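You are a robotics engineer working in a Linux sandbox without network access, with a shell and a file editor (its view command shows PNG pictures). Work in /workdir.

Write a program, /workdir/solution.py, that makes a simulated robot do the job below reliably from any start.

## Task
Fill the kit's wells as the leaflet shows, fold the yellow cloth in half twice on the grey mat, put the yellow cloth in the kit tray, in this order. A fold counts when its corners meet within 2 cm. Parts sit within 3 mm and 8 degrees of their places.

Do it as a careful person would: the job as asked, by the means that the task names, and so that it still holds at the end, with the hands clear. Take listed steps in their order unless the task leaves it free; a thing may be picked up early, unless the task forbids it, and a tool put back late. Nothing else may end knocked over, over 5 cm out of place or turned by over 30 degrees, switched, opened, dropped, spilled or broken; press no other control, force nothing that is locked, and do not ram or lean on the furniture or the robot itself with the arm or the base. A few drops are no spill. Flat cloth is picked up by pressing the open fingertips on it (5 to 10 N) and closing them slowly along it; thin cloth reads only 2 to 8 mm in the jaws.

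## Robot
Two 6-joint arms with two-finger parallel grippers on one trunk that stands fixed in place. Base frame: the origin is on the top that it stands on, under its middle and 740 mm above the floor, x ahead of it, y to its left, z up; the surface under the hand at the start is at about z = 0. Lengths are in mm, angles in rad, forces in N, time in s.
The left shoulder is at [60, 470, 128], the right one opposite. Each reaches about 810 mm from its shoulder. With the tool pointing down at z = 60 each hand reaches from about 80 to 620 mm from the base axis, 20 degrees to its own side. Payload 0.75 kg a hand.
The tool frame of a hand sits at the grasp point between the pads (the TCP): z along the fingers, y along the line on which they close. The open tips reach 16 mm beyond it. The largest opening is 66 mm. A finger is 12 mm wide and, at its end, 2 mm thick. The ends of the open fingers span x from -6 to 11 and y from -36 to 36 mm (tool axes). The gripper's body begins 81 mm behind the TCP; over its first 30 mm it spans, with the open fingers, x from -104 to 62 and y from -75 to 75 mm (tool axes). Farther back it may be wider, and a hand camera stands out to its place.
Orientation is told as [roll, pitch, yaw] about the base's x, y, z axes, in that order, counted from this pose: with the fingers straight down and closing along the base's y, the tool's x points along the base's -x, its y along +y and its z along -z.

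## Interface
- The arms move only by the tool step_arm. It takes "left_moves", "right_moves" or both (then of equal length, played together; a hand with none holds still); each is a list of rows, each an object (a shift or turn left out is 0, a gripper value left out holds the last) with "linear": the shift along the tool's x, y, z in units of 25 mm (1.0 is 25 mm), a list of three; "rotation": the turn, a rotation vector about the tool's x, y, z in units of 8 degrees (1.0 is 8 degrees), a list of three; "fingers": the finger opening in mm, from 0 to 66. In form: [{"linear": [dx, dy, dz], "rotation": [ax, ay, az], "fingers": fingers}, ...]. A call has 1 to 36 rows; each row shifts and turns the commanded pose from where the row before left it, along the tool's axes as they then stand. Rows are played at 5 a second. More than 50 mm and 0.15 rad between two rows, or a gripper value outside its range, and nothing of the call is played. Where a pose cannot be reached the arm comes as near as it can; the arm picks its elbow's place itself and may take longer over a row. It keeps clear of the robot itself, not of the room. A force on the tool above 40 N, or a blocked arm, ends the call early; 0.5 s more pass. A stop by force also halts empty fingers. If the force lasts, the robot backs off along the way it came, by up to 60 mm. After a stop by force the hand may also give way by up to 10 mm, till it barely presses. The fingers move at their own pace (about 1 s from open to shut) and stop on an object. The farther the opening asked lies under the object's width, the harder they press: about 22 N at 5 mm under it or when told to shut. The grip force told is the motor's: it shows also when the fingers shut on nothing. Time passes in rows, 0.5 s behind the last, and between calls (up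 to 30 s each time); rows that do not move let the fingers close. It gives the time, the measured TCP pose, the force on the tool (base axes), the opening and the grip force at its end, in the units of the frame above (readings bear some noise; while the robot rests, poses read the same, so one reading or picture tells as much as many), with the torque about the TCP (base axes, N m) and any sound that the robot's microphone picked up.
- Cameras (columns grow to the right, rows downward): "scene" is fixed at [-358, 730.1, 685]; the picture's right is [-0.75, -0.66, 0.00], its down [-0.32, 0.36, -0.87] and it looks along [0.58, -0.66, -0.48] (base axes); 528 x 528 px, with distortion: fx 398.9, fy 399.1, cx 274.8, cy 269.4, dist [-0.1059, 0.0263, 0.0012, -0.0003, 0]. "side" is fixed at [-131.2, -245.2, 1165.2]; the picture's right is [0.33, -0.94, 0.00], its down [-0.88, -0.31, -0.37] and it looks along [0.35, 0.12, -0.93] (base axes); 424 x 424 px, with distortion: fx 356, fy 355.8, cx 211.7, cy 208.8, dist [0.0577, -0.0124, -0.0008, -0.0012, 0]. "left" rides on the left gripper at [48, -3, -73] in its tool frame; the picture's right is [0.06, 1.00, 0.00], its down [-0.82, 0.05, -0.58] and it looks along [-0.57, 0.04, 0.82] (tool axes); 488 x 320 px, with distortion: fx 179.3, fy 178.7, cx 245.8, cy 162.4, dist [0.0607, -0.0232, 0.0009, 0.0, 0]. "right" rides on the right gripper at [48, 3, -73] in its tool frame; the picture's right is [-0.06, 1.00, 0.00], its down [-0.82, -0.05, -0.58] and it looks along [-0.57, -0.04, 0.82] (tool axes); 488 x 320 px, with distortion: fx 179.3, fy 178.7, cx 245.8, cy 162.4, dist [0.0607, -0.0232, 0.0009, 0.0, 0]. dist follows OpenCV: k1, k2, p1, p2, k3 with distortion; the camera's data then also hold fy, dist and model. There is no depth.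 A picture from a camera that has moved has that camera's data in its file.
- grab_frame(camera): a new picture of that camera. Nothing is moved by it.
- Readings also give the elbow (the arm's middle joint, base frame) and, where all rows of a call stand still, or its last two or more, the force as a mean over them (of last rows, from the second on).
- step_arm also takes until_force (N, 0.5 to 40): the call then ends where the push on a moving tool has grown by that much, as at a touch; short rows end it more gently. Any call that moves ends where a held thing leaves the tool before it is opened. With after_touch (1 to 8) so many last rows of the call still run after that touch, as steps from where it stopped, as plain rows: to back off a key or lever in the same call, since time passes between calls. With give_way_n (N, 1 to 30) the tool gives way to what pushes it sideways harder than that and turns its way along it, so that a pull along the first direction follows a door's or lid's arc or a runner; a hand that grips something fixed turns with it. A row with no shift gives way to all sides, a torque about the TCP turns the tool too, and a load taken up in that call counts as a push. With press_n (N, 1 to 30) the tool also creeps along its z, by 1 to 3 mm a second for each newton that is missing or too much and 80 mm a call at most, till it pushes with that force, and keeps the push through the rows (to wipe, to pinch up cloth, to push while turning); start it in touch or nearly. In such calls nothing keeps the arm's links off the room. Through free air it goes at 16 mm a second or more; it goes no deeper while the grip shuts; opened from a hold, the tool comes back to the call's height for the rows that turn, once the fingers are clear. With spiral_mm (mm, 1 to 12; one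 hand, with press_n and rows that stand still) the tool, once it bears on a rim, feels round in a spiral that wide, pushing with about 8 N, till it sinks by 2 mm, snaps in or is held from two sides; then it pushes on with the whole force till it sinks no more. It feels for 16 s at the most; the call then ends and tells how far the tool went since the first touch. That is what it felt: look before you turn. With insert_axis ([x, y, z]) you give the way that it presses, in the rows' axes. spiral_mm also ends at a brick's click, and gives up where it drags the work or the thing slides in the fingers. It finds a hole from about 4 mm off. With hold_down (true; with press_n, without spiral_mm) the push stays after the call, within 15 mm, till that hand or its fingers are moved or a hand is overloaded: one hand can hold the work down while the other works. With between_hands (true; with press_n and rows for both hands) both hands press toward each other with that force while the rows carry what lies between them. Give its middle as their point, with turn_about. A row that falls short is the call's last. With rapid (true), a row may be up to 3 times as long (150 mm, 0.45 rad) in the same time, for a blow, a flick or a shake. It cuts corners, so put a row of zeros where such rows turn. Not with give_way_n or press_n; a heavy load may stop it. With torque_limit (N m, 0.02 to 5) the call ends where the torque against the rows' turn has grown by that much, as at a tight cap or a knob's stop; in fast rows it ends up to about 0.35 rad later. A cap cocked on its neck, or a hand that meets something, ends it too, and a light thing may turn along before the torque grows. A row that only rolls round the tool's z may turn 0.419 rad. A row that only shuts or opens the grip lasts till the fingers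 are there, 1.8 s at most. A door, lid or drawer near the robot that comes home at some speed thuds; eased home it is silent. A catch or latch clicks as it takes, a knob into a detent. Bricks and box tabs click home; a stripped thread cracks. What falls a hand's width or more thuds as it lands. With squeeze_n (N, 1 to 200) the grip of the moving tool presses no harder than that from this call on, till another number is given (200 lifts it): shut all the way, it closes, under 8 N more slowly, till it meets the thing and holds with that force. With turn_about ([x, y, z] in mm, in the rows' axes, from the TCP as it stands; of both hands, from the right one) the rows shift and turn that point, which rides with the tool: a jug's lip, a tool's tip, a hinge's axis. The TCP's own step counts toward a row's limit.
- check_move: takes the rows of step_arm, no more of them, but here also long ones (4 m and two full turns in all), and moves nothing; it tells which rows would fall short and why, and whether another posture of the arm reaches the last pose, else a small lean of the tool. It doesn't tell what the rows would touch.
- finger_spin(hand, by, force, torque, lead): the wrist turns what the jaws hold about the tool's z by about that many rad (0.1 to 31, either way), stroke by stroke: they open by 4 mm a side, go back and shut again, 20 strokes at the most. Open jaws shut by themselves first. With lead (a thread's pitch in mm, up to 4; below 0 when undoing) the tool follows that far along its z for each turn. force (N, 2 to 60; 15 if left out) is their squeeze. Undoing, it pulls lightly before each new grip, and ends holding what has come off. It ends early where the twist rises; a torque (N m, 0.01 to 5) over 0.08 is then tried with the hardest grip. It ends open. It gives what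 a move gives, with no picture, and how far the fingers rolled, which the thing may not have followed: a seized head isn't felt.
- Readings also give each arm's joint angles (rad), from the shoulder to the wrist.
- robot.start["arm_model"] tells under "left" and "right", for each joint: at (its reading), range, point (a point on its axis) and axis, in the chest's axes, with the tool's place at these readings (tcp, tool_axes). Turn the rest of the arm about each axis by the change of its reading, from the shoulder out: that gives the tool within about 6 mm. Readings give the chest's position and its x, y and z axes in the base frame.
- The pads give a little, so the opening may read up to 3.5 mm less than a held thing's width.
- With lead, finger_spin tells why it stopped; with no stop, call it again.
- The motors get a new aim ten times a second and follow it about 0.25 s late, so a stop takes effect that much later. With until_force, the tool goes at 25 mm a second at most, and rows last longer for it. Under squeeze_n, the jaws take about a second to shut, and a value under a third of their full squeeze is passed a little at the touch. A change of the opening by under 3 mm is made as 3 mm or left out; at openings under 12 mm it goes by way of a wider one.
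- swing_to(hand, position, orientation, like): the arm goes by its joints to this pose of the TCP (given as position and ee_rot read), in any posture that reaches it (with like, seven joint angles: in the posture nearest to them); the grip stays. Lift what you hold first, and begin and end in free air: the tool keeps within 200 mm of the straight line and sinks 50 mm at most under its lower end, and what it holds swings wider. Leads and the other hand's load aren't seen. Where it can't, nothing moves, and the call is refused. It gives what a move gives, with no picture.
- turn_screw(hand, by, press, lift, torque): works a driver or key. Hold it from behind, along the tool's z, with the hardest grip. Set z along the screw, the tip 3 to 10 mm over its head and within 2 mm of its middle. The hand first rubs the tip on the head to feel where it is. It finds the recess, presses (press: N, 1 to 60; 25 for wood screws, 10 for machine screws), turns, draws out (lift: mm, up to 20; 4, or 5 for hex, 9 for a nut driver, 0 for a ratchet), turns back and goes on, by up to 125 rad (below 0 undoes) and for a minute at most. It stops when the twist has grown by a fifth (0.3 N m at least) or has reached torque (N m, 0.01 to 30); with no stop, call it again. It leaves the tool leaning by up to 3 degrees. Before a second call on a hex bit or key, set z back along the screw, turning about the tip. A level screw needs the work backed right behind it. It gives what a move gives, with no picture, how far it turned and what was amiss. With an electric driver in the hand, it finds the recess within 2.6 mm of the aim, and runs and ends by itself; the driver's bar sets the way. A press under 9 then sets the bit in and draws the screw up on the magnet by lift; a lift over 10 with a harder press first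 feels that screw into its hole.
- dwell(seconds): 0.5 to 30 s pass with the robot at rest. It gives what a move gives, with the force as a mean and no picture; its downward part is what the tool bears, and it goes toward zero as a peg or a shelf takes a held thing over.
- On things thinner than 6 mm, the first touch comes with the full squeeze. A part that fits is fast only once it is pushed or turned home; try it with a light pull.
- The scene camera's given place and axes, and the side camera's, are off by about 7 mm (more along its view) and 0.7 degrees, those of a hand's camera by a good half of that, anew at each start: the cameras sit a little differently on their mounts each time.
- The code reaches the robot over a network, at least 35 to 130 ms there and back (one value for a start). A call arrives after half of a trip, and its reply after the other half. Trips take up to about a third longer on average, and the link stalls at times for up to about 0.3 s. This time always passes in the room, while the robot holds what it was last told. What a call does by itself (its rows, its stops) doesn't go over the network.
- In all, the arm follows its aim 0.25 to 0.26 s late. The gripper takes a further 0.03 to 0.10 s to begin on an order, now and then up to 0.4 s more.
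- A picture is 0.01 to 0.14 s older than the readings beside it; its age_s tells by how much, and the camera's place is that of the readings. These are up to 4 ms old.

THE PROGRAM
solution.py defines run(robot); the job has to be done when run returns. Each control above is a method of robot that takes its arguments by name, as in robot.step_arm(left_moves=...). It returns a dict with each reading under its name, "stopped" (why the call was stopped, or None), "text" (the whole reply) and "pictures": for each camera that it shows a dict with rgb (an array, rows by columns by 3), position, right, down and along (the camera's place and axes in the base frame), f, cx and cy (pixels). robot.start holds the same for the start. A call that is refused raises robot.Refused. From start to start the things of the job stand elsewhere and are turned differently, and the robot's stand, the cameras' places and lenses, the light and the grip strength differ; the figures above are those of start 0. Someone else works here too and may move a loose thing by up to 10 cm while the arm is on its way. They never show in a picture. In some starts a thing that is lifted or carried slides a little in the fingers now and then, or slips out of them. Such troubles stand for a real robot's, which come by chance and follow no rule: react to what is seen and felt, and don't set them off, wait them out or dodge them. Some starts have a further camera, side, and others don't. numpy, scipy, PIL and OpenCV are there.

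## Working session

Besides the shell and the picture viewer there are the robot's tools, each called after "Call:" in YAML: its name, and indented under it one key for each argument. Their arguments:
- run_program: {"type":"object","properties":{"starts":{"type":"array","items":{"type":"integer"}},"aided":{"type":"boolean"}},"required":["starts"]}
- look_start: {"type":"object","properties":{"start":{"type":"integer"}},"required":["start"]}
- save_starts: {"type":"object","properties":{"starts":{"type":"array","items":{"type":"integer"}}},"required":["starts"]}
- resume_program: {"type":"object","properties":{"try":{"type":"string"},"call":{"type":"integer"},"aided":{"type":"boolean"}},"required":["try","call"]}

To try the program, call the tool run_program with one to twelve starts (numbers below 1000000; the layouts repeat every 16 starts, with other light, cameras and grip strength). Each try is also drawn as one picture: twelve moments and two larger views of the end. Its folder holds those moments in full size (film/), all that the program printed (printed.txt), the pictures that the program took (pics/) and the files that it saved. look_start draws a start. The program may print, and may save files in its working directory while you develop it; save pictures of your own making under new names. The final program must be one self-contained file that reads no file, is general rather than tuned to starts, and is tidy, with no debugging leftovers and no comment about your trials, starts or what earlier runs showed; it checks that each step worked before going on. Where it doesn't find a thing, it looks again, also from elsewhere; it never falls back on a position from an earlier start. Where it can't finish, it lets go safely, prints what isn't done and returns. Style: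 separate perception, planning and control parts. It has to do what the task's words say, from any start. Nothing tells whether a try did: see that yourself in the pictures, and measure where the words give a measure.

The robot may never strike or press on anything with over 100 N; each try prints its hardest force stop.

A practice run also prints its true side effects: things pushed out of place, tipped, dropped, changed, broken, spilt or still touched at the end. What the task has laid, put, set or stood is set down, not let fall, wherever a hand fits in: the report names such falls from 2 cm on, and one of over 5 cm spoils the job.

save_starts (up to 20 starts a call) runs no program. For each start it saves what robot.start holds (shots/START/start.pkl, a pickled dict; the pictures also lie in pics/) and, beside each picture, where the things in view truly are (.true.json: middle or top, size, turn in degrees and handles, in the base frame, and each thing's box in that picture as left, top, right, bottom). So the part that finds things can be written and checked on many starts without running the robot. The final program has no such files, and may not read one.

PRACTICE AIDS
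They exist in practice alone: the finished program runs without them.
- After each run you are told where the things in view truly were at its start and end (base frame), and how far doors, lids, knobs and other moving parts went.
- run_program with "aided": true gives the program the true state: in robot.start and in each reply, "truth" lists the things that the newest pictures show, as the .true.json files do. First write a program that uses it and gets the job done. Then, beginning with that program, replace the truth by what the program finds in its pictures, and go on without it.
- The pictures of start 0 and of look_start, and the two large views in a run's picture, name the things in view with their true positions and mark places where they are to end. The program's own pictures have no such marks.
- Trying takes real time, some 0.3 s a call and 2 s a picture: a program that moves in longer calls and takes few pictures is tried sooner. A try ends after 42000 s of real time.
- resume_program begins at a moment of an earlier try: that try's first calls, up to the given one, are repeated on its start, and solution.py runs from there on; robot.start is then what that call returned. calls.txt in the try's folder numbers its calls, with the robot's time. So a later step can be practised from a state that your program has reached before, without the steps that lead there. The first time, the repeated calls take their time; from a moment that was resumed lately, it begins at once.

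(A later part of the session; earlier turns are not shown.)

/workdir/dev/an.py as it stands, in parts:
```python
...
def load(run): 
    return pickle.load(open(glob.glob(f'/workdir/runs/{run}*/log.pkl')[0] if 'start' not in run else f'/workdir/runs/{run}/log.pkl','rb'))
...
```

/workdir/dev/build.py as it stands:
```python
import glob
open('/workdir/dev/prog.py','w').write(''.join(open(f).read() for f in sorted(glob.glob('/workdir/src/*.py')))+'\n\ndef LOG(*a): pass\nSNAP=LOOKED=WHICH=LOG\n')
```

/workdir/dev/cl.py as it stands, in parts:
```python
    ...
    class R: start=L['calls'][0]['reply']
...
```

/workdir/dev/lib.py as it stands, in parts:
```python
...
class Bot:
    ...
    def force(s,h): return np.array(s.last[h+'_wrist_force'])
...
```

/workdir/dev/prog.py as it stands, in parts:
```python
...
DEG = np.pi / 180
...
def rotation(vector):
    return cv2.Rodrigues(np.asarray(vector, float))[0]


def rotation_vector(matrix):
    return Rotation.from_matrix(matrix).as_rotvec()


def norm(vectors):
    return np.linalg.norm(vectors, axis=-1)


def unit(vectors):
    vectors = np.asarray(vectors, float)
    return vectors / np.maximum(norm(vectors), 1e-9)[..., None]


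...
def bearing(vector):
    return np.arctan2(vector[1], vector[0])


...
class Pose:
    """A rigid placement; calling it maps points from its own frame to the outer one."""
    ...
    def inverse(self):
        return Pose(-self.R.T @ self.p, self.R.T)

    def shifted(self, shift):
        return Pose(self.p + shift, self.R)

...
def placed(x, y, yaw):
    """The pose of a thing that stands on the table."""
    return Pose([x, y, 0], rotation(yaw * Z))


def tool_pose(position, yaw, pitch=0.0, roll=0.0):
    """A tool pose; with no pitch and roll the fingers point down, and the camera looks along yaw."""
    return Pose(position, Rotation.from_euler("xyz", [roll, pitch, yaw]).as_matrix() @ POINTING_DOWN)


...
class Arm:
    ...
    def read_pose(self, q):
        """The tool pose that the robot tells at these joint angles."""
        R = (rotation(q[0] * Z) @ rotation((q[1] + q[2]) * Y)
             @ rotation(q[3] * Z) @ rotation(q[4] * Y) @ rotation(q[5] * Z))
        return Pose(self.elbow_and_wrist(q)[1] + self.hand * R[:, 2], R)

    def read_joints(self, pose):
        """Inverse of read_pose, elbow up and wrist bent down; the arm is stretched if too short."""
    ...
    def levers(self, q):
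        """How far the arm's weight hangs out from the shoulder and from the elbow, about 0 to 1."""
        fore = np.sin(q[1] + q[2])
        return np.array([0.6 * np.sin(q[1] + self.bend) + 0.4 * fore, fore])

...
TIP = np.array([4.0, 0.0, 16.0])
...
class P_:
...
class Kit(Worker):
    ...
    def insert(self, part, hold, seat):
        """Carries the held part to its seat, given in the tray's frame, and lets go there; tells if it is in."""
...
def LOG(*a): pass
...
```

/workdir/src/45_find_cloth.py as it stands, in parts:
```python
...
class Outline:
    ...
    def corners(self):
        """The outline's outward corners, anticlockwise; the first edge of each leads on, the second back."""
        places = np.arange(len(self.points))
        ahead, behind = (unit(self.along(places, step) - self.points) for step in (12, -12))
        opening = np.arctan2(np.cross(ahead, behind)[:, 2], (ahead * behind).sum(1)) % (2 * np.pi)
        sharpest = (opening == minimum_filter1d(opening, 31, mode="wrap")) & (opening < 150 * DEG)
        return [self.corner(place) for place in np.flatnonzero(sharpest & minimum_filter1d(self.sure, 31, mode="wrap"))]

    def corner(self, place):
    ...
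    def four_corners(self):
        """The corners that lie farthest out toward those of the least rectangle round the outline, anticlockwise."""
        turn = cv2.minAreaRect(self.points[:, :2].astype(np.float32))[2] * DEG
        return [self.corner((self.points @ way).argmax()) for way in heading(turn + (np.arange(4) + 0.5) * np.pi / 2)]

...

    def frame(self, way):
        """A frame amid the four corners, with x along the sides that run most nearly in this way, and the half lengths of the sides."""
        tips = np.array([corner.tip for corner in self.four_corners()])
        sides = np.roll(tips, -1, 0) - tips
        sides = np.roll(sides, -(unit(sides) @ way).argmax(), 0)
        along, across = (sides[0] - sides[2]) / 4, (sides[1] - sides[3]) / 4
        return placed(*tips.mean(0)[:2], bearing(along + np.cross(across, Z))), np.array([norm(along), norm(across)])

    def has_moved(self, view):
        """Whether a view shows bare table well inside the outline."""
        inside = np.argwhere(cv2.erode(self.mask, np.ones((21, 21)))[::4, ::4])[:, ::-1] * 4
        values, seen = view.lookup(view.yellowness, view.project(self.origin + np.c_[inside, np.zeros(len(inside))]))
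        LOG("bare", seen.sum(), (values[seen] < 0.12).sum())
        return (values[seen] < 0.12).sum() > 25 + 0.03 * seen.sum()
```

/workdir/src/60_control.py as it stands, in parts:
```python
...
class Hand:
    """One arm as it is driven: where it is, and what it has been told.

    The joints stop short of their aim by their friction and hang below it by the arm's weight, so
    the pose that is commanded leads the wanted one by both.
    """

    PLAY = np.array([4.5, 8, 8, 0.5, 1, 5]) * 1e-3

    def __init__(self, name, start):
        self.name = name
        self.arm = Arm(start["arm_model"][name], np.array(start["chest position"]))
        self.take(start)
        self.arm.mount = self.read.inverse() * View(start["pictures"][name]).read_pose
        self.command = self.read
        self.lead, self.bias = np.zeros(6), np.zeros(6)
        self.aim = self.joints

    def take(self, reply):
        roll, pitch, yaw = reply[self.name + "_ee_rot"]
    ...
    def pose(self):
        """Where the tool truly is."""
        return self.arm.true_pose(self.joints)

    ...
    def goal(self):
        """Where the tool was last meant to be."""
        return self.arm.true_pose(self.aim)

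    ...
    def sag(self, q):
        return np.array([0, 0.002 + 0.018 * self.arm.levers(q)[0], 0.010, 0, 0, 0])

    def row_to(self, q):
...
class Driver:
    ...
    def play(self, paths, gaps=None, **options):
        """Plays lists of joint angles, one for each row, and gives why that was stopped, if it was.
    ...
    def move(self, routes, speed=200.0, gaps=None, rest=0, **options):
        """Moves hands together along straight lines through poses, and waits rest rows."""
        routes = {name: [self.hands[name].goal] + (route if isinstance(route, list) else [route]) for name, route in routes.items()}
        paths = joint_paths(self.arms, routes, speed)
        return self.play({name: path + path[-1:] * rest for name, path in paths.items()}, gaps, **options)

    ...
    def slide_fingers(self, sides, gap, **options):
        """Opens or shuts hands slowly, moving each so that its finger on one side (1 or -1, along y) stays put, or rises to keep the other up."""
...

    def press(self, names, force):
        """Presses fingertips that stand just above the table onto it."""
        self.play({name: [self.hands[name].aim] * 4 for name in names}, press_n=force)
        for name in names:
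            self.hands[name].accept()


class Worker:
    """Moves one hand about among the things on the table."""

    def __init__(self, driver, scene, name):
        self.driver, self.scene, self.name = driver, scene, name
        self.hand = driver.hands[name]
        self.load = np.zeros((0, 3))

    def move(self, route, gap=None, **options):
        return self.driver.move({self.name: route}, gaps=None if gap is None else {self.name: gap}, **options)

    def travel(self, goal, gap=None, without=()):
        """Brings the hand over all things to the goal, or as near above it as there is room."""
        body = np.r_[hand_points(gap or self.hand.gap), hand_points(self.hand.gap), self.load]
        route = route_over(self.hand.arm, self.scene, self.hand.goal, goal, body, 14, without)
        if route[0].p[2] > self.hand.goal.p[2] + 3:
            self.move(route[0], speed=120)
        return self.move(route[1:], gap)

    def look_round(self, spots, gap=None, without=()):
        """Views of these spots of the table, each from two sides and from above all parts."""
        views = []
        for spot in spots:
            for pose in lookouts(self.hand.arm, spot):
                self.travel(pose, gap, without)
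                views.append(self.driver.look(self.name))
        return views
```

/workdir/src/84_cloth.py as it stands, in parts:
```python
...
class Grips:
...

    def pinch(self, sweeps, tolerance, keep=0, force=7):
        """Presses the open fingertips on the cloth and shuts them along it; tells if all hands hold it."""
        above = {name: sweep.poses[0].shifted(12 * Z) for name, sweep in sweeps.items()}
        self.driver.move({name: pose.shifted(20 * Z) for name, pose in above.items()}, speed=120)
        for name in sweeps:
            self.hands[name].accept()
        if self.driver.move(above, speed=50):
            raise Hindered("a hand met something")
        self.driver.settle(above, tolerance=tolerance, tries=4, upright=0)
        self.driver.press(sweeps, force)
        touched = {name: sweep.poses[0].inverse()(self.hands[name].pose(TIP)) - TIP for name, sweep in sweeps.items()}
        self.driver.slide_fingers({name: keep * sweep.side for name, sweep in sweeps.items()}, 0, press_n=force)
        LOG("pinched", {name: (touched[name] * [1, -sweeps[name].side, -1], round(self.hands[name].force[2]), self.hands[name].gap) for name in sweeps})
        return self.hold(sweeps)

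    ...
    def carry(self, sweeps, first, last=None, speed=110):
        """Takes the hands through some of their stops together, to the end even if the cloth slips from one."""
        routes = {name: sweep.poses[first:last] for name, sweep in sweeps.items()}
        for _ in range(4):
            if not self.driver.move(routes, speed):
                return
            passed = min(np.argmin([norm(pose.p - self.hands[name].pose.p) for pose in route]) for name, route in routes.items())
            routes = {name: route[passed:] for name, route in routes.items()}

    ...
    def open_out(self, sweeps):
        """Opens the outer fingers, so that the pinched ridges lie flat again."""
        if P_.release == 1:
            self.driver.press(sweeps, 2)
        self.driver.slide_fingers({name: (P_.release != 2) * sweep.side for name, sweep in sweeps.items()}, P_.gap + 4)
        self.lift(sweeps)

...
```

```bash
cd /workdir; python3 - <<'E'
import re
def sub(f,a,b):
    s=open(f).read(); assert s.count(a)==1,(f,a,s.count(a)); open(f,'w').write(s.replace(a,b))
f='src/60_control.py'
sub(f,"""    PLAY = np.array([4.5, 8, 8, 0.5, 1, 5]) * 1e-3
""","""    PLAY = np.array([4.5, 8, 8, 0.5, 1, 5]) * 1e-3
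    GIVE = np.array([0, 2.2, 3.2, 13, 13, 0]) * 1e-6
""")
sub(f,"""        self.lead, self.bias = np.zeros(6), np.zeros(6)
        self.aim = self.joints

    def take(""","""        self.lead, self.bias = np.zeros(6), np.zeros(6)
        self.aim, self.push = self.joints, 0.0

    def take(""")
sub(f,"""        return np.array([0, 0.002 + 0.018 * self.arm.levers(q)[0], 0.010, 0, 0, 0])
""","""        \"\"\"How far the joints give way to the arm's weight, and to the table if the fingertips push on it.\"\"\"
        sag = np.array([0, 0.002 + 0.018 * self.arm.levers(q)[0], 0.010, 0, 0, 0])
        if self.push:
            heights = np.array([self.arm.read_pose(q + step)(TIP)[2] for step in np.r_[np.zeros((1, 6)), 1e-3 * np.eye(6)]])
            sag += self.GIVE * self.push * (heights[1:] - heights[0]) * 1e3
        return sag
""")
sub(f,"""        for _ in range(4):
            count = 2 + int(max(abs(gap - hand.gap) for hand in hands.values()) / 4.5)
            openings = {name: np.r_[np.linspace(hand.gap, gap, count)[1:], gap] for name, hand in hands.items()}
""","""        for _ in range(4):
            ends = {name: np.maximum([hand.gap, gap], 13) for name, hand in hands.items()}
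            count = 2 + int(max(np.ptp(pair) for pair in ends.values()) / 4.5)
            openings = {name: np.r_[np.linspace(*ends[name], count)[int(hand.gap > 13):], gap, gap] for name, hand in hands.items()}
""")
s=open(f).read()
a=s.index("    def press(self, names, force):"); b=s.index("class Worker:")
s=s[:a]+'''    def press(self, goals, force):
        """Sets fingertips that stand just above their goals on the table, and pushes them down with a force."""
        hands = {name: self.hands[name] for name in goals}
        self.move({name: goal.shifted(5 * Z) for name, goal in goals.items()}, speed=30)
        free = {name: np.clip(hand.force[2], 0, 6) for name, hand in hands.items()}
        LOG("free", {name: (hand.force[2], hand.pose(TIP) - goals[name](TIP)) for name, hand in hands.items()})
        self.move({name: goal.shifted(0.5 * Z) for name, goal in goals.items()}, speed=20)
        for _ in range(4):
            missing = {name: force + free[name] - hand.force[2] for name, hand in hands.items()}
            LOG("press", {name: (hand.push, hand.force, hand.pose(TIP) - goals[name](TIP)) for name, hand in hands.items()})
            if max(map(abs, missing.values())) < 1.5:
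                return
            for name, hand in hands.items():
                hand.push = np.clip(hand.push + missing[name], -4, 3 * force)
            self.play({name: [hand.aim] * 2 for name, hand in hands.items()})

    def relax(self):
        for hand in self.hands.values():
            hand.push = 0.0


'''+s[b:]
open(f,'w').write(s)
f='src/84_cloth.py'
sub(f,"""        self.driver.press(sweeps, force)
""","""        self.driver.press({name: sweep.poses[0] for name, sweep in sweeps.items()}, force)
""")
sub(f,"""        self.driver.slide_fingers({name: keep * sweep.side for name, sweep in sweeps.items()}, 0, press_n=force)
        LOG("pinched", {name: (touched[name] * [1, -sweeps[name].side, -1], round(self.hands[name].force[2]), self.hands[name].gap) for name in sweeps})
""","""        self.driver.slide_fingers({name: keep * sweep.side for name, sweep in sweeps.items()}, 0)
        self.driver.relax()
        LOG("pinched", {name: (touched[name] * [1, -sweep.side, -1], (sweep.poses[0].inverse()(self.hands[name].pose(TIP)) - TIP) * [1, -sweep.side, -1], rotation_vector(sweep.poses[0].R.T @ self.hands[name].pose.R) * 1e3, round(self.hands[name].force[2]), self.hands[name].gap) for name, sweep in sweeps.items()})
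""")
sub(f,"""        if P_.release == 1:
            self.driver.press(sweeps, 2)
        self.driver.slide_fingers({name: (P_.release != 2) * sweep.side for name, sweep in sweeps.items()}, P_.gap + 4)
""","""        if P_.release == 1:
            self.driver.move({name: self.hands[name].goal.shifted((1 - self.hands[name].pose(TIP)[2]) * Z) for name in sweeps}, speed=20)
        self.driver.slide_fingers({name: (P_.release != 2) * sweep.side for name, sweep in sweeps.items()}, P_.gap + 4)
""")
sub(f,"force=7):","force=6):")
f='src/45_find_cloth.py'
s=open(f).read()
a=s.index("    def frame(self, way):"); b=s.index("    def has_moved")
s=s[:a]+'''    def side_line(self, start, end):
        """The straight line, in homogeneous form, that fits the outline between two of its corners."""
        x, y, _ = placed(*start[:2], bearing(end - start)).inverse()(self.points).T
        near = self.points[(abs(y) < 25) & (x > 15) & (x < norm(end - start) - 15)]
        along_x, along_y, x, y = cv2.fitLine(np.float32(np.r_[near, [start, end]][:, :2]), cv2.DIST_HUBER, 0, 0.01, 0.001).ravel().astype(float)
        return np.cross([x, y, 1], [along_x, along_y, 0])

    def frame(self, way):
        """A frame amid the four sides, its y through the middles of the two that run most nearly in this way, and their half spans."""
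        tips = np.array([corner.tip for corner in self.four_corners()])
        lines = np.array([self.side_line(*ends) for ends in zip(tips, np.roll(tips, -1, 0))])
        meets = np.cross(np.roll(lines, 1, 0), lines)
        tips = meets / meets[:, 2:] - Z
        sides = np.roll(tips, -1, 0) - tips
        sides = np.roll(sides, -(unit(sides) @ way).argmax(), 0)
        along, across = (sides[0] - sides[2]) / 4, (sides[1] - sides[3]) / 4
        return placed(*tips.mean(0)[:2], bearing(np.cross(across, Z))), np.array([norm(along), norm(across)])

'''+s[b:]
open(f,'w').write(s)
E
python3 dev/build.py; cat solution.py; cat dev/harness.py; cat dev/logs.sh
```

```text
import sys; sys.path.insert(0,'/workdir/dev')
from cl import *
def body(r):
    d,scene,views=resumed(r,'013_start20'); c=Cloth(d,scene,views)
    c.look(c.square.p,150); r.stage='open'; P_.rounds=1; flat=c.is_flat; c.is_flat=lambda: False
    r.stage='fold1'; c.fold(True); r.say('RESULT1',ints(apart(r)[:2]))
    r.stage='fold2'; P_.hands2=1; c.fold(False); stack(r,'RESULT2')
    r.stage='stow'; c.lay(plan_stow(c.arms,scene,c.outline),'stow',1.5,1,7); c.look(scene.tray([-40,0,0]),50,'right'); stack(r,'RESULT3')
run=harnessed(body)
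import sys,pickle,time,traceback,shutil
sys.path.insert(0,'/workdir/dev')
import numpy as np
import prog as P
np.set_printoptions(precision=1,suppress=True,linewidth=200)
class Proxy:
    """records every call; keeps the truth; say() writes to log.txt"""
    def __init__(s,robot):
        s._r=robot; s.start=robot.start; s.Refused=robot.Refused; s.calls=[]; s.truth={}; s.t0=time.time(); s.time=0; s.f=open('log.txt','w'); s.keep={}; s.n=0
        s._note('start',{},robot.start); shutil.copy('/workdir/dev/prog.py','prog_used.py')
    def _note(s,name,kw,r):
        for t in r.get('truth',[]) or []:
            if 'centre' in t and not(t['name']=='leaflet' and t['centre'][1]>500): s.truth[t['name']]=t
        s.time=r.get('time',s.time); s.last=r
        s.calls.append(dict(name=name,kw=kw,reply=dict(r),truth=dict(s.truth),time=s.time))
    def __getattr__(s,name):
        if name.startswith('_'): raise AttributeError(name)
        def call(**kw):
            r=getattr(s._r,name)(**kw); s.n+=1; s._note(name,kw,r)
            if r.get('stopped') and 'until_force' not in kw: s.say('STOP',r['stopped'][:150])
            return r
        return call
    def say(s,*a): print(f'[{s.n} {s.time:.0f}s]',*a,file=s.f,flush=True)
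    def corners(s): return np.array(s.truth['yellow cloth']['own_corners'])
    def save(s): pickle.dump(dict(calls=s.calls,keep=s.keep),open('log.pkl','wb')); s.say('real',round(time.time()-s.t0))
def harnessed(body):
    def run(robot):
        r=Proxy(robot); P.LOG=r.say; P.ROBOT=r
        try: body(r)
        except BaseException: r.say(traceback.format_exc()); print(traceback.format_exc().splitlines()[-1][:80])
        finally: r.save()
    return run
#!/bin/bash
# usage: logs.sh RUN [tail]
for d in /workdir/runs/$1_start*; do echo "== ${d##*/}"; grep -v '^ \|Traceback\|^$' $d/log.txt | cut -c1-${3:-170} | tail -n ${2:-100}; done
```

```bash
cd /workdir; sed -i "s/'stow',1.5,1,7)/'stow',1.5,1,6)/" solution.py
```

```text
(no output)
```

Call:
resume_program:
  try: "013_start20"
  call: 230
  aided: true

```text
start 20: the program ran to its end; ended at 524 s after 115 calls; force stops 0; side effects: none; picture: runs/023_start20/film.png
truly, at the start (base frame, mm): swab tube middle [264.0, -8.0, 42.0], turned 162.0 degrees; air blower middle [323.0, -110.0, 49.0], turned -92.0 degrees; dust brush middle [325.0, -4.0, 35.0], turned -9.0 degrees; spray bottle middle [334.0, -186.0, 51.0], turned 121.0 degrees; putty jar middle [325.0, -302.0, 23.0], turned 23.0 degrees; yellow cloth middle [151.0, 102.0, 20.0], its own corners [[68.0, 150.0, 6.0], [132.0, 86.0, 1.0], [170.0, -30.0, 27.0], [228.0, 200.0, 1.0]], 31% lying open; grey mat top [272.0, -70.0, 0.0], turned -90.0 degrees; kit tray top [93.0, -220.0, 4.0], turned -90.0 degrees; leaflet middle [500.0, -136.0, 133.0], turned -92.0 degrees; kit tray middle [125.0, -220.0, 15.0], turned -90.0 degrees
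truly, at the end (base frame, mm): swab tube middle [226.0, -277.0, 46.0], turned 148.0 degrees; air blower middle [227.0, -228.0, 53.0], turned -92.0 degrees; dust brush middle [226.0, -319.0, 39.0], turned -39.0 degrees; spray bottle middle [225.0, -123.0, 55.0], turned 136.0 degrees; putty jar middle [226.0, -175.0, 27.0], turned 53.0 degrees; yellow cloth middle [96.0, -193.0, 11.0], its own corners [[125.0, -243.0, 5.0], [20.0, -237.0, 5.0], [16.0, -226.0, 6.0], [130.0, -282.0, 5.0]], 30% lying open; grey mat top [272.0, -70.0, 0.0], turned -90.0 degrees; kit tray top [93.0, -220.0, 4.0], turned -90.0 degrees; kit tray middle [125.0, -220.0, 15.0], turned -90.0 degrees; scrap tray middle [237.0, 685.0, 12.0], turned -90.0 degrees; parts board middle [107.0, 700.0, 7.0], turned -90.0 degrees; leaflet middle [500.0, -136.0, 133.0], turned -92.0 degrees
```

```bash
cd /workdir; cat runs/023_start20/log.txt | sed 's/array//g; s/np.float64//g' | cut -c1-260; cat dev/snaps.py dev/orth.py
```

```text
[12 360s] LOOK heap 4 [[376, 329, 7], [85, 308, 11], [112, 13, 1], [394, 57, 1]] [273, 285, 292, 296, 399, 411] 0.98 13.0 | seen 94 [292, 291, 280, 275] 9
[12 360s] FOLD [265.  80.   0.] -28 {'right': ([   0.,    0., -100.]), 'left': ([   0.,    0., -100.])}
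[16 376s] bare 3004 0
[17 376s] bare 1215 0
[24 383s] free {'right': ((0.8), ([ 0.8, -1. ,  4.8])), 'left': ((2.4), ([ 0.6, -0.1,  6. ]))}
[25 384s] press {'right': (0.0, ([0.6, 0.7, 2.4]), ([ 1.3, -0.1,  2.4])), 'left': (0.0, ([-1.6,  2.1, 12. ]), ([ 1. , -0.5,  2.4]))}
[26 385s] press {'right': ((4.4), ([ 2.5,  7.5, 10.1]), ([1.4, 0.1, 1. ])), 'left': ((-3.5999999999999996), ([-2.1,  2.1,  9.8]), ([ 1. , -0.5,  2.4]))}
[27 386s] press {'right': ((1.1000000000000005), ([-2.5, -4.1,  3.2]), ([ 1.3, -0.3,  1.2])), 'left': ((-4.0), ([-1.3,  0.8, 10.5]), ([ 1. , -0.5,  2.4]))}
[28 387s] press {'right': ((4.7), ([ 3.5,  7.8, 10. ]), ([ 1.3, -0. ,  1.1])), 'left': ((-4.0), ([-1.6,  1.6, 10.3]), ([ 1. , -0.5,  2.4]))}
[30 398s] pinched {'right': (([0.4, 1.3, 1.2]), ([1.1, 2.5, 1.1]), ([ 2.6, -5.5,  6.7]), 3, 2.7), 'left': (([0.6, 1. , 2.4]), ([1.1, 2.8, 2.6]), ([  1.7,   6.2, -18.3]), 7, 2.2)}
[32 398s] fold1 pinch [[356, 335, 3], [101, 309, 10], [126, 14, 1], [381, 49, 1]] [[230, 300, 3], [253, 51, 1]] [2.2, 2.7]
[35 402s] fold1 hang [[109, 224, 15], [72, 220, 18], [79, -70, 15], [103, -54, 19]] [[99, 204, 149], [100, -44, 145]] [2.2, 2.7]
[37 406s] landed {'right': (([1.4, 0.1, 0.5]), 2.7), 'left': (([0.3, 0.3, 0.2]), 2.2)}
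[39 406s] fold1 land [[163, 226, 1], [133, 225, 11], [135, -71, 1], [149, -51, 1]] [[265, 205, 7], [266, -44, 8]] [2.2, 2.7]
[51 424s] LOOK fold1 4 [[163, 226, 1], [132, 225, 10], [134, -71, 1], [149, -51, 1]] [25, 32, 277, 277, 296, 299] 0.51 14.0 | seen 47 [143, 293, 142, 290] 6
[51 424s] RESULT1 [25, 32]
[51 424s] FOLD [205.  85.   0.] -5 {'right': ([   0.,    0., -100.])}
[54 433s] bare 1892 0
[61 440s] free {'right': ((3.3), ([-0.5,  0.1,  4.5]))}
[62 442s] press {'right': (0.0, ([0.7, 1.1, 4.2]), ([-0.5,  0.6,  1.6]))}
[63 443s] press {'right': ((5.1000000000000005), ([-2.6, -8.8,  6.3]), ([-0.6,  0.3,  1.2]))}
[64 444s] press {'right': ((8.100000000000001), ([ 1.9,  6.8, 11.8]), ([-0.5,  0.5,  1.3]))}
[65 445s] press {'right': ((5.600000000000001), ([-2. , -9.2,  5.4]), ([-0.7,  0.3,  1.2]))}
[67 449s] STOP stopped in row 5 (right hand): the held thing left the tool; the commanded pose is now the measured one
[68 455s] pinched {'right': (([-0.6,  0.5,  1.1]), ([0.4, 1.2, 5.3]), ([ 1.4,  0.2, -5. ]), 0, 2.4)}
[69 455s] fold2 pinch [[163, 223, 1], [127, 207, 8], [125, -51, 1], [148, -44, 1]] [[296, 404, 211], [203, 78, 5]] [65.9, 2.4]
[71 459s] fold2 hang [[250, 63, 1], [137, -44, 33], [148, -88, 13], [204, -68, 15]] [[296, 404, 211], [205, -81, 155]] [65.9, 2.4]
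[73 464s] landed {'right': (([-0.6, -0.7, -1.1]), 2.4)}
[74 464s] fold2 land [[252, 71, 1], [141, -26, 1], [132, -38, 1], [212, -71, 12]] [[296, 404, 211], [204, 84, 8]] [65.9, 2.4]
[86 480s] LOOK fold2 4 [[252, 71, 1], [140, -27, 1], [130, -35, 1], [212, -71, 13]] [13, 86, 91, 148, 149, 162] 0.27 57.0 | seen 25 [133, 162, 159, 101] 31
[86 480s] RESULT2 [13, 86, 91, 148, 149, 162] [[69, 86, 1], [-44, -11, 1], [-54, -19, 1], [28, -56, 13]] flat 162
[89 490s] bare 753 0
[93 494s] free {'right': ((0.8), ([ 0.4,  1. , 14. ]))}
[94 496s] press {'right': (0.0, ([-0.1,  0.1,  2.2]), ([0.6, 1.5, 9.1]))}
[95 497s] press {'right': ((4.6), ([-1.9, -7.5,  2.3]), ([ 0. , -0.7,  3.3]))}
[96 498s] press {'right': ((9.1), ([-1.2, -3.9,  4.4]), ([-0.1, -1.5,  2.9]))}
[97 499s] press {'right': ((11.5), ([-0.8, -5.7,  5.7]), ([-0.1, -1.2,  2.8]))}
[98 501s] pinched {'right': (([ 0.9, -1.2,  2.7]), ([  0.7, -22.2,   2.7]), ([-1.2,  1.4, -3.7]), 5, 3.2)}
[99 501s] stow pinch [[247, 57, 1], [135, -30, 1], [126, -39, 1], [213, -74, 13]] [[296, 404, 211], [218, 63, 4]] [65.9, 3.2]
[101 509s] stow hang [[128, -248, 5], [31, -321, 15], [21, -344, 32], [132, -282, 5]] [[296, 404, 211], [96, -324, 146]] [65.9, 3.0]
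[103 513s] landed {'right': (([-0.1,  0.3,  0.4]), 3.0)}
[104 513s] stow land [[127, -246, 5], [25, -289, 5], [19, -280, 8], [132, -282, 5]] [[296, 404, 211], [95, -159, 14]] [65.9, 3.0]
[115 524s] LOOK stow 4 [[127, -244, 5], [22, -238, 5], [18, -227, 6], [132, -283, 5]] [12, 39, 105, 110, 119, 127] 0.3 40.0 | seen 29 [102, 156, 153, 194] 40
[115 524s] RESULT3 [12, 39, 105, 110, 119, 127] [[52, 4, 5], [-53, 10, 5], [57, -35, 5], [-57, 21, 6]] flat 127
[115 524s] real 754
import sys; sys.path.insert(0,'/workdir/dev')
from an import *
# usage: snaps.py pattern cols RUN...
ims=[];lab=[]
for run in sys.argv[3:]:
    L=load(run)
    for tag,a,b in sorted(L['keep'].get('snaps',[])+L['keep'].get('looks',[]),key=lambda t:t[1]):
        if __import__('re').search(sys.argv[1],tag):
            for c in L['calls'][a:b]:
                if c['name']=='grab_frame' and c['kw']['camera'] in('left','right'):
                    ims.append(np.asarray(c['reply']['pictures'][c['kw']['camera']]['rgb'])[:260,50:440]); lab.append(f"{run[9:]} {tag} {c['kw']['camera'][0]}")
sheet(ims,int(sys.argv[2]),labels=lab)
import sys; sys.path.insert(0,'/workdir/dev')
from an import *
def top(views,mid,half,cell,z=4):
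    ax=np.arange(half,-half,-cell); G=grid(mid[0]+ax,mid[1]+ax,[z]); acc=np.zeros((len(G),3)); W=np.zeros(len(G))
    for v in views:
        px=v.project(G); c,seen=v.lookup(v.rgb,px); d=G-v.pose.p
        w=seen*(abs(d[:,2])/norm(d)**2*400)**30; acc+=c*w[:,None]; W+=w
    return (acc/np.maximum(W,1e-60)[:,None]).reshape(len(ax),len(ax),3).astype(np.uint8).copy()
def tops(run,pat,half=175,cell=1.0):
    L,sc,vs=calibrated(run); off=L['keep']['off']
    for tag,a,b in L['keep'].get('looks',[]):
        if __import__('re').search(pat,tag):
            t=L['calls'][b-1]['truth']['yellow cloth']; C=off(np.array(t['own_corners'])); mid=off(np.array(t['centre']))
            im=top([v for v in vs if a<=v.index<b],mid,half,cell)
            for k,c in enumerate(C):
                p=((mid+half-c)[[1,0]]/cell).astype(int); cv2.circle(im,tuple(p),3,(255,0,0),1); cv2.putText(im,f'{k}:{c[2]:.0f}',tuple(p+[5,5]),0,0.36,(200,0,0),1)
            yield im,f"{run[9:]} {tag} {b} {t['lies_open']} t{t['top_z']:.0f}"
if __name__=='__main__':
    r=[x for run in sys.argv[5:] for x in tops(run,sys.argv[1],float(sys.argv[3]),float(sys.argv[4]))]
    sheet([x[0] for x in r],int(sys.argv[2]),labels=[x[1] for x in r])
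```

```bash
cd /workdir; python3 dev/orth.py . 4 190 1.0 023_start20; cp /tmp/s.png /tmp/s1.png; python3 dev/snaps.py 'fold1 (pinch|hang|land)|fold2 (pinch|hang|land)' 4 023_start20
```

```text
(no output)
```

View /tmp/s1.png

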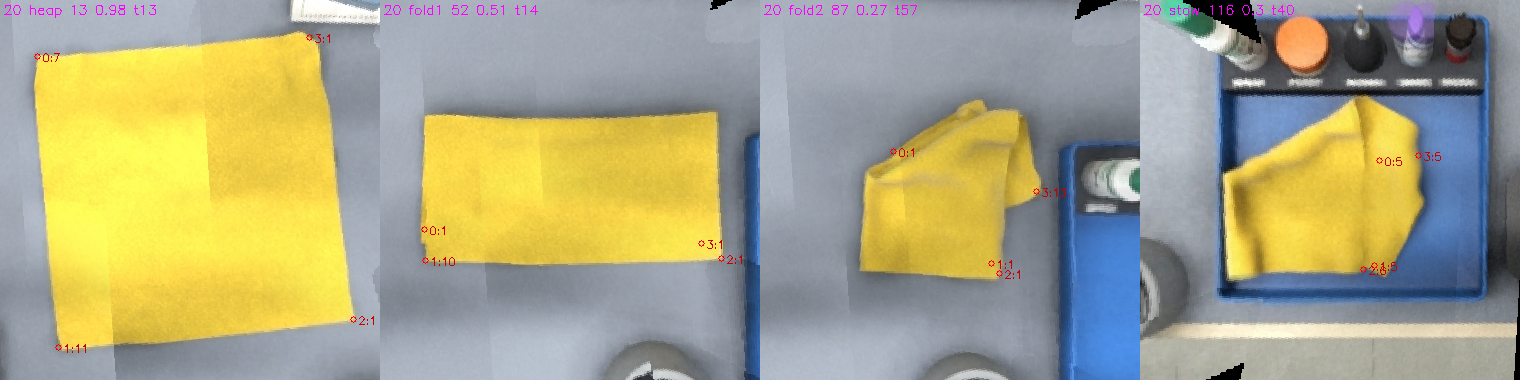

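View /tmp/s.png

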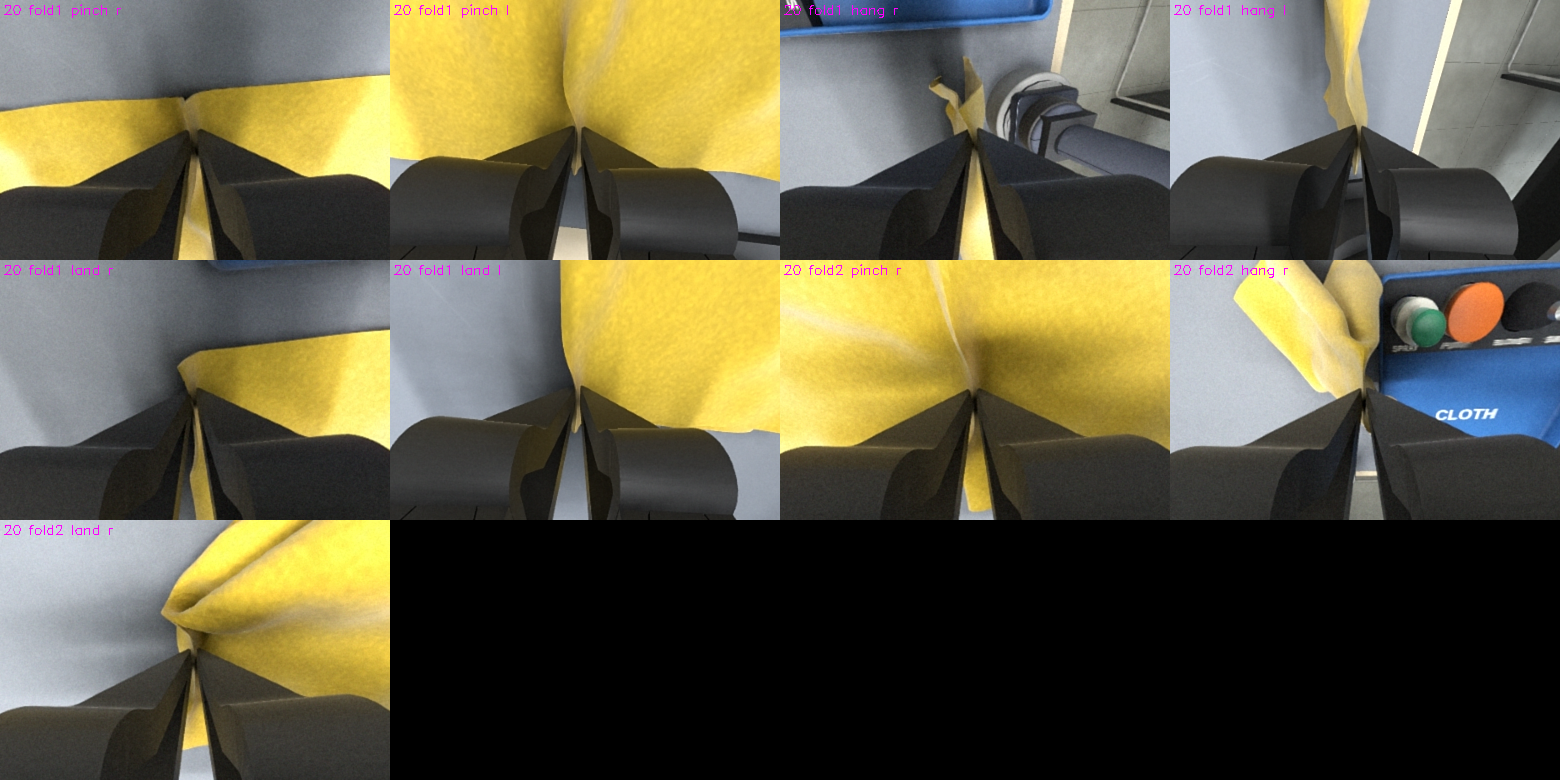

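```bash
cd /workdir; cat dev/calls.py; python3 dev/calls.py 023_start20 right 436 460 | cut -c1-220; sed -n 1,80p dev/ridge.py
```

```text
import sys; sys.path.insert(0,'/workdir/dev')
from an import *
L=load(sys.argv[1]); hand=sys.argv[2]; a,b=map(float,sys.argv[3:5]); arm=L['keep']['arms'][hand]
for i,c in enumerate(L['calls']):
    r=c['reply']
    if a<=c['time']<=b and hand+'_position' in r and (hand+'_moves' in c['kw'] or c['name']!='step_arm'):
        e=r[hand+'_ee_rot']; p=arm.true_pose(arm.read_joints(tool_pose(r[hand+'_position'],e[2],e[1],e[0])))
        rows=c['kw'].get(hand+'_moves',[]); s=np.sum([x.get('linear',[0,0,0]) for x in rows],0)*25
        print(i,round(c['time'],1),c['name'][:4],len(rows),s,[k for k in c['kw'] if 'moves' not in k][:1],'tip',p(TIP),'f',np.array(r[hand+'_wrist_force']),r[hand+'_finger_gap'],(r.get('stopped') or '')[15:70])
56 436.0 step 3 [ 8.3 -0.3 16.9] [] tip [204.4  76.5  13.6] f [-1.   0.8  2.9] 44.0 
57 436.9 step 1 [-6.8 -1.4 -3.7] [] tip [203.5  76.1  12.9] f [1.3 2.2 2.6] 44.0 
58 437.7 step 1 [-0.8 -0.9 -3. ] [] tip [202.4  75.3  11. ] f [-0.8 -3.6 -0.9] 44.0 
59 438.5 step 1 [ 0.7 -4.   0. ] [] tip [203.   77.8  13.1] f [ -3.4 -10.   -0.3] 44.0 
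60 439.3 step 1 [-0.6  3.9 -0. ] [] tip [203.6  77.9  14.1] f [3.  6.  0.4] 44.0 
61 440.5 step 3 [ 0.8  1.1 15.2] [] tip [202.3  76.9   4.6] f [ 1.2 -0.8  3.3] 44.0 
62 441.7 step 3 [0.3 0.  4.5] [] tip [202.2  77.4   1.7] f [0.7 1.1 4.2] 44.0 
63 442.7 step 2 [0.1 2.  4.9] [] tip [202.2  77.    1.3] f [-2.6 -8.8  6.3] 44.0 
64 443.7 step 2 [0.1 1.1 2.9] [] tip [202.2  77.3   1.4] f [ 1.9  6.8 11.8] 44.0 
65 444.7 step 2 [-0.1 -0.9 -2.4] [] tip [202.1  77.    1.3] f [-2.  -9.2  5.4] 44.0 
66 445.7 step 2 [0.1 1.5 3.8] [] tip [202.2  77.3   1.2] f [ 2.8  6.4 12.2] 44.0 
67 449.1 step 9 [-0. -0. -0.] [] tip [202.   77.6   1.4] f [0.4 1.8 2.7] 21.9 5 (right hand): the held thing left the tool; the comma
68 455.3 step 4 [ 3.8 -1.  -1.5] [] tip [203.1  77.9   5.4] f [-3.3 -9.8  0.2] 2.4 
70 459.4 step 17 [   3.3  137.9 -180.5] [] tip [205.2 -81.3 155. ] f [2.4 8.3 0.9] 2.4 
from cl import *
def line_frame(mid,way,right_to_left):
    way=unit(way*[1,1,0]); al=np.cross(Z,way); return Pose(at_height(mid,0),np.c_[way,al*np.sign(al@right_to_left),Z])
def ridge_stops(line,spots,hang,laid,lean=0,clear=20,drag=25):
    stops={}
    for name,y in spots.items():
        i=laid.R[:,0]*np.linalg.det(laid.R)*np.linalg.det(line.R); s=np.linalg.det(laid.R)*np.linalg.det(line.R); y1=y-np.sign(y)*1
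        stops[name]=[Stop(line([0,y,0]),line.R[:,0]),Stop(line([0,y1,hang+clear]),line.R[:,0])]
        stops[name]+=[Stop(laid([x,y1,z]),i,s*l*lean) for x,z,l in((-hang-drag-15,hang+clear,0),(-hang-drag+5,hang-12,0),(-45-drag,42,.6),(0,P_.height,1))]
    return stops
def take(g,sweeps,stops,keep=0,press=7):
    d=g.driver
    above={n:s.through(stops[n])[0].shifted(25*Z) for n,s in sweeps.items()}
    d.move(above,speed=120); d.settle(above,tolerance=1.5,tries=2)
    for n in sweeps: d.hands[n].accept()
    d.move({n:p.shifted(-16*Z) for n,p in above.items()},speed=50)
    for n,s in sweeps.items():
        h=d.hands[n]; push={"press_n":press,"insert_axis":(-Z@h.pose.R).tolist()}
        d.play({n:[h.aim]*4},**push); h.accept(); z=h.pose(TIP)[2]; d.slide_fingers({n:keep*s.side},0,**push); P.LOG('pinched',n,round(z,1),h.pose(TIP)-stops[n][0].point,h.force,h.gap)
    return g.hold(sweeps)
def let_go(g,names,way,gap=14,draw=30):
    d=g.driver; d.grip(dict.fromkeys(names,gap)); d.move({n:[d.hands[n].goal.shifted(draw*way+3*Z),d.hands[n].goal.shifted(draw*way+70*Z)] for n in names},speed=60)
def do(c,stops,tag,way,keep=0):
    g=c.grips; sweeps=plan_sweeps(c.arms,c.scene,stops); P.LOG(tag,{n:round(s.merit) for n,s in sweeps.items()},{n:ints(s.poses[0].R[:,2]*100) for n,s in sweeps.items()})
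    if merit_of(sweeps)<IMPOSSIBLE: return False
    g.approach(sweeps,{}); ok=take(g,sweeps,stops,keep); P.SNAP(tag+' pinch',placed(0,0,0),tuple(sweeps))
    g.carry(sweeps,stops,1,2,speed=100); P.SNAP(tag+' hang',placed(0,0,0),tuple(sweeps))
    g.carry(sweeps,stops,2,speed=100); P.SNAP(tag+' land',placed(0,0,0),tuple(sweeps))
    let_go(g,sweeps,way); return ok
def box(c,way):
    """centre, unit axis nearest to way, half extents (along, across)"""
    (x,y),(w,h),a=cv2.minAreaRect(c.outline.points[:,:2].astype(np.float32)); ways=heading(a*DEG+np.arange(4)*np.pi/2); k=(ways@way).argmax(); u=ways[k]; v=np.cross(Z,u)
    pts=c.outline.points-[x,y,0]; U,V=pts@u,pts@v; hu,hv=U.max(),V.max()
    return np.array([x,y,0.]),u,hu,hv
P.PINCH_STANCES = grid([0, -7, 7, -14, 14, -21, 21, -28, 28, -36, 36], [0], [0]) * DEG
P.FREE_STANCES = np.array([s for s in grid([0, -7, 7, -14, 14, -24, 24, -36, 36, -45, 45], [0, -15, 15, -30, 30, -45, 45], [0]) if norm(s) < 62]) * DEG
```

```bash
cd /workdir; cat > /tmp/cm.py <<'E'
import sys; sys.path.insert(0,'/workdir/dev')
from an import *
def rd(r,h): e=r[h+'_ee_rot']; return tool_pose(r[h+'_position'],e[2],e[1],e[0])
L=load(sys.argv[1]); h=sys.argv[2]; arm=L['keep']['arms'][h]; cmd=rd(L['calls'][0]['reply'],h); a,b=map(float,sys.argv[3:5])
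for i,c in enumerate(L['calls']):
    r,kw=c['reply'],c['kw']
    if c['name']=='swing_to' and kw['hand']==h: o=kw['orientation']; cmd=tool_pose(kw['position'],o[2],o[1],o[0])
    elif c['name']=='step_arm' and h+'_moves' in kw:
        for x in kw[h+'_moves']: cmd=cmd*Pose(np.array(x.get('linear',[0,0,0]))*25,rotation(np.array(x.get('rotation',[0,0,0]))*8*DEG))
        if r['stopped'] or 'press_n' in kw: cmd=rd(r,h)
    else: continue
    m=rd(r,h)
    if a<=c['time']<=b: print(i,round(c['time'],1),'z',round(m.p[2]),'m-c',m.p-cmd.p,np.round((arm.read_joints(m)-arm.read_joints(cmd))*1e3).astype(int),np.array(r[h+'_wrist_force']),(r['stopped'] or '')[15:50])
E
python3 /tmp/cm.py 023_start20 right 430 495
```

```text
53 433.3 z 109 m-c [ -0.3  -2.9 -10.7] [-1 14 10 -1  5  7] [ -5.  -14.6  -2.9] 
55 434.8 z 49 m-c [ 0.4 -1.5 -7.7] [-1 10  7 -2 -5  6] [0.7 2.1 2.5] 
56 436.0 z 33 m-c [-2.8 -0.8 -6.2] [ 6 10  2 -4  1  2] [-1.   0.8  2.9] 
57 436.9 z 32 m-c [  2.7  -3.2 -11. ] [-6 19  1  1  3 -5] [1.3 2.2 2.6] 
58 437.7 z 30 m-c [  2.1  -5.  -16. ] [-7 25  7  3  2  5] [-0.8 -3.6 -0.9] 
59 438.5 z 32 m-c [  1.6  -6.6 -13.9] [-7 17 14  4  5  2] [ -3.4 -10.   -0.3] 
60 439.3 z 33 m-c [  3.1  -2.7 -12.9] [-7 25 -4  0  3 -4] [3.  6.  0.4] 
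61 440.5 z 24 m-c [ 1.9 -2.9 -7.2] [-4 13 -1 -3  6 -2] [ 1.2 -0.8  3.3] 
62 441.7 z 21 m-c [ 1.9 -2.5 -5.6] [-4 14 -8 -3 12  0] [0.7 1.1 4.2] 
63 442.7 z 21 m-c [ 2.3 -1.1 -1. ] [-4  2 -1  0  2 -3] [-2.6 -8.8  6.3] 
64 443.7 z 21 m-c [2.5 0.2 1.9] [-3 -3 -1 -3 -1  0] [ 1.9  6.8 11.8] 
65 444.7 z 21 m-c [ 2.2 -0.9 -0.6] [-4  2 -1  0  2 -1] [-2.  -9.2  5.4] 
66 445.7 z 20 m-c [2.6 0.8 3.1] [-4 -6  1 -1 -5 -1] [ 2.8  6.4 12.2] 
67 449.1 z 21 m-c [0. 0. 0.] [0 0 0 0 0 0] [0.4 1.8 2.7] 5 (right hand): the held thing left
68 455.3 z 25 m-c [-2.8 -0.2  2.8] [ 4 -1 -7  1 14  0] [-3.3 -9.8  0.2] 
70 459.4 z 173 m-c [-1.4  2.6 -2.2] [ 3  8 -3  6 -3 -4] [2.4 8.3 0.9] 
72 462.7 z 43 m-c [ 2.8 -2.   3.4] [ -6 -12  11   1  -1  -6] [ -3.4 -14.5  -0.3] 
73 464.4 z 27 m-c [3.2 1.1 6.9] [ -5 -14   3   0  -6  -3] [-0.7 -2.1  2.6] 
75 465.4 z 25 m-c [ 2.3 -0.7  4.3] [-4 -8  1  0  4 -2] [-2.  -9.8  0.3] 
76 467.0 z 20 m-c [ 5.4  3.3 16.1] [ -7 -13 -31  -3  11  -7] [-0.1 -1.4  8.3] 
77 468.8 z 60 m-c [ 3.1 -1.  -9.7] [-5 20 -6 -2 -1 -2] [ 2.2  9.  -1.6] 
78 473.5 z 228 m-c [ 0.4  1.1 -0.4] [ -7   4  -1  12  -1 -24] [3.9 3.1 3.1] 
88 489.9 z 106 m-c [-0.7 -1.2  2.3] [ 0 -8  8  3  2  9] [ -2.5 -13.6  -1.5] 
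90 491.5 z 43 m-c [0.8 0.7 0.2] [ -1   6 -13   0   7  -9] [1.4 7.3 1.7] 
91 492.7 z 29 m-c [-2.5  0.7 -7.2] [  4  29 -32   3  22 -12] [ 3.5 14.   0.2] 
92 493.7 z 26 m-c [  2.2  -1.1 -10.3] [ -5  23 -10   3   3  -3] [ 4.8 16.2 -1. ] 
93 494.5 z 30 m-c [ 2.2 -2.1  3.1] [-5 -6  2  2  8  3] [ -2.8 -13.9   0.8] 
```

```bash
cd /workdir; cat > dev/offs.py <<'E'
import sys,glob; sys.path.insert(0,'/workdir/dev')
from an import *
def rd(r,h): e=r[h+'_ee_rot']; return tool_pose(r[h+'_position'],e[2],e[1],e[0])
def sag(arm,q): return np.array([0, 0.002 + 0.018 * arm.levers(q)[0], 0.010, 0, 0, 0])
out={}
for run in sys.argv[1:]:
  L=load(run)
  for h in('left','right'):
    arm=L['keep']['arms'][h]; cmd=rd(L['calls'][0]['reply'],h); kind='start'; seg=[]
    def flush():
        if len(seg)>=4: out.setdefault(kind,[]).append(np.mean(seg,0))
    for i,c in enumerate(L['calls']):
        r,kw=c['reply'],c['kw']
        if c['name']=='swing_to' and kw['hand']==h: flush(); o=kw['orientation']; cmd=tool_pose(kw['position'],o[2],o[1],o[0]); kind='swing'; seg=[]
        elif c['name']=='step_arm' and h+'_moves' in kw:
            for x in kw[h+'_moves']: cmd=cmd*Pose(np.array(x.get('linear',[0,0,0]))*25,rotation(np.array(x.get('rotation',[0,0,0]))*8*DEG))
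            if r['stopped'] or 'press_n' in kw:
                flush(); seg=[]; cmd=rd(r,h); s=r['stopped'] or ''
                kind=('press+' if 'press_n' in kw else '')+('slip'+('own' if f'({h}' in s else 'other')+('low' if cmd.p[2]<35 else 'high') if 'left the tool' in s else 'line' if "row's line" in s else 'force' if s else '')
            elif rd(r,h).p[2]>45:
                q=arm.read_joints(rd(r,h)); seg.append((q-arm.read_joints(cmd)-sag(arm,q))*1e3)
    flush()
for k,v in out.items(): print(k,len(v),np.median(v,0),np.percentile(v,84,0)-np.median(v,0))
E
python3 dev/offs.py $(ls runs | grep '^018' | head -9) 023_start20 020_start20
```

```text
swing 24 [ 0.8 -0.3 -0.7 -0.7 -0.   0.9] [ 2.2  2.  10.1  1.9  1.5  2. ]
press+ 63 [-4.9 -3.4  4.1 -1.3  2.6 -2.9] [16.3  6.2 10.7  5.   5.5  8.3]
line 87 [ 0.5 -6.2 -8.2  0.8  6.9 -1.7] [4.  4.5 4.8 5.7 3.2 4.1]
slipownhigh 5 [-0.  -8.7 -5.2 -1.9 -1.4 -0.7] [2.2 4.4 3.9 8.5 2.7 1.1]
slipotherhigh 1 [ -2.5  -1.8  -9.7 -10.    2.   -0.5] [0. 0. 0. 0. 0. 0.]
slipownlow 1 [  0.1 -17.4  -2.9   0.2  -2.   -1.1] [0. 0. 0. 0. 0. 0.]
```

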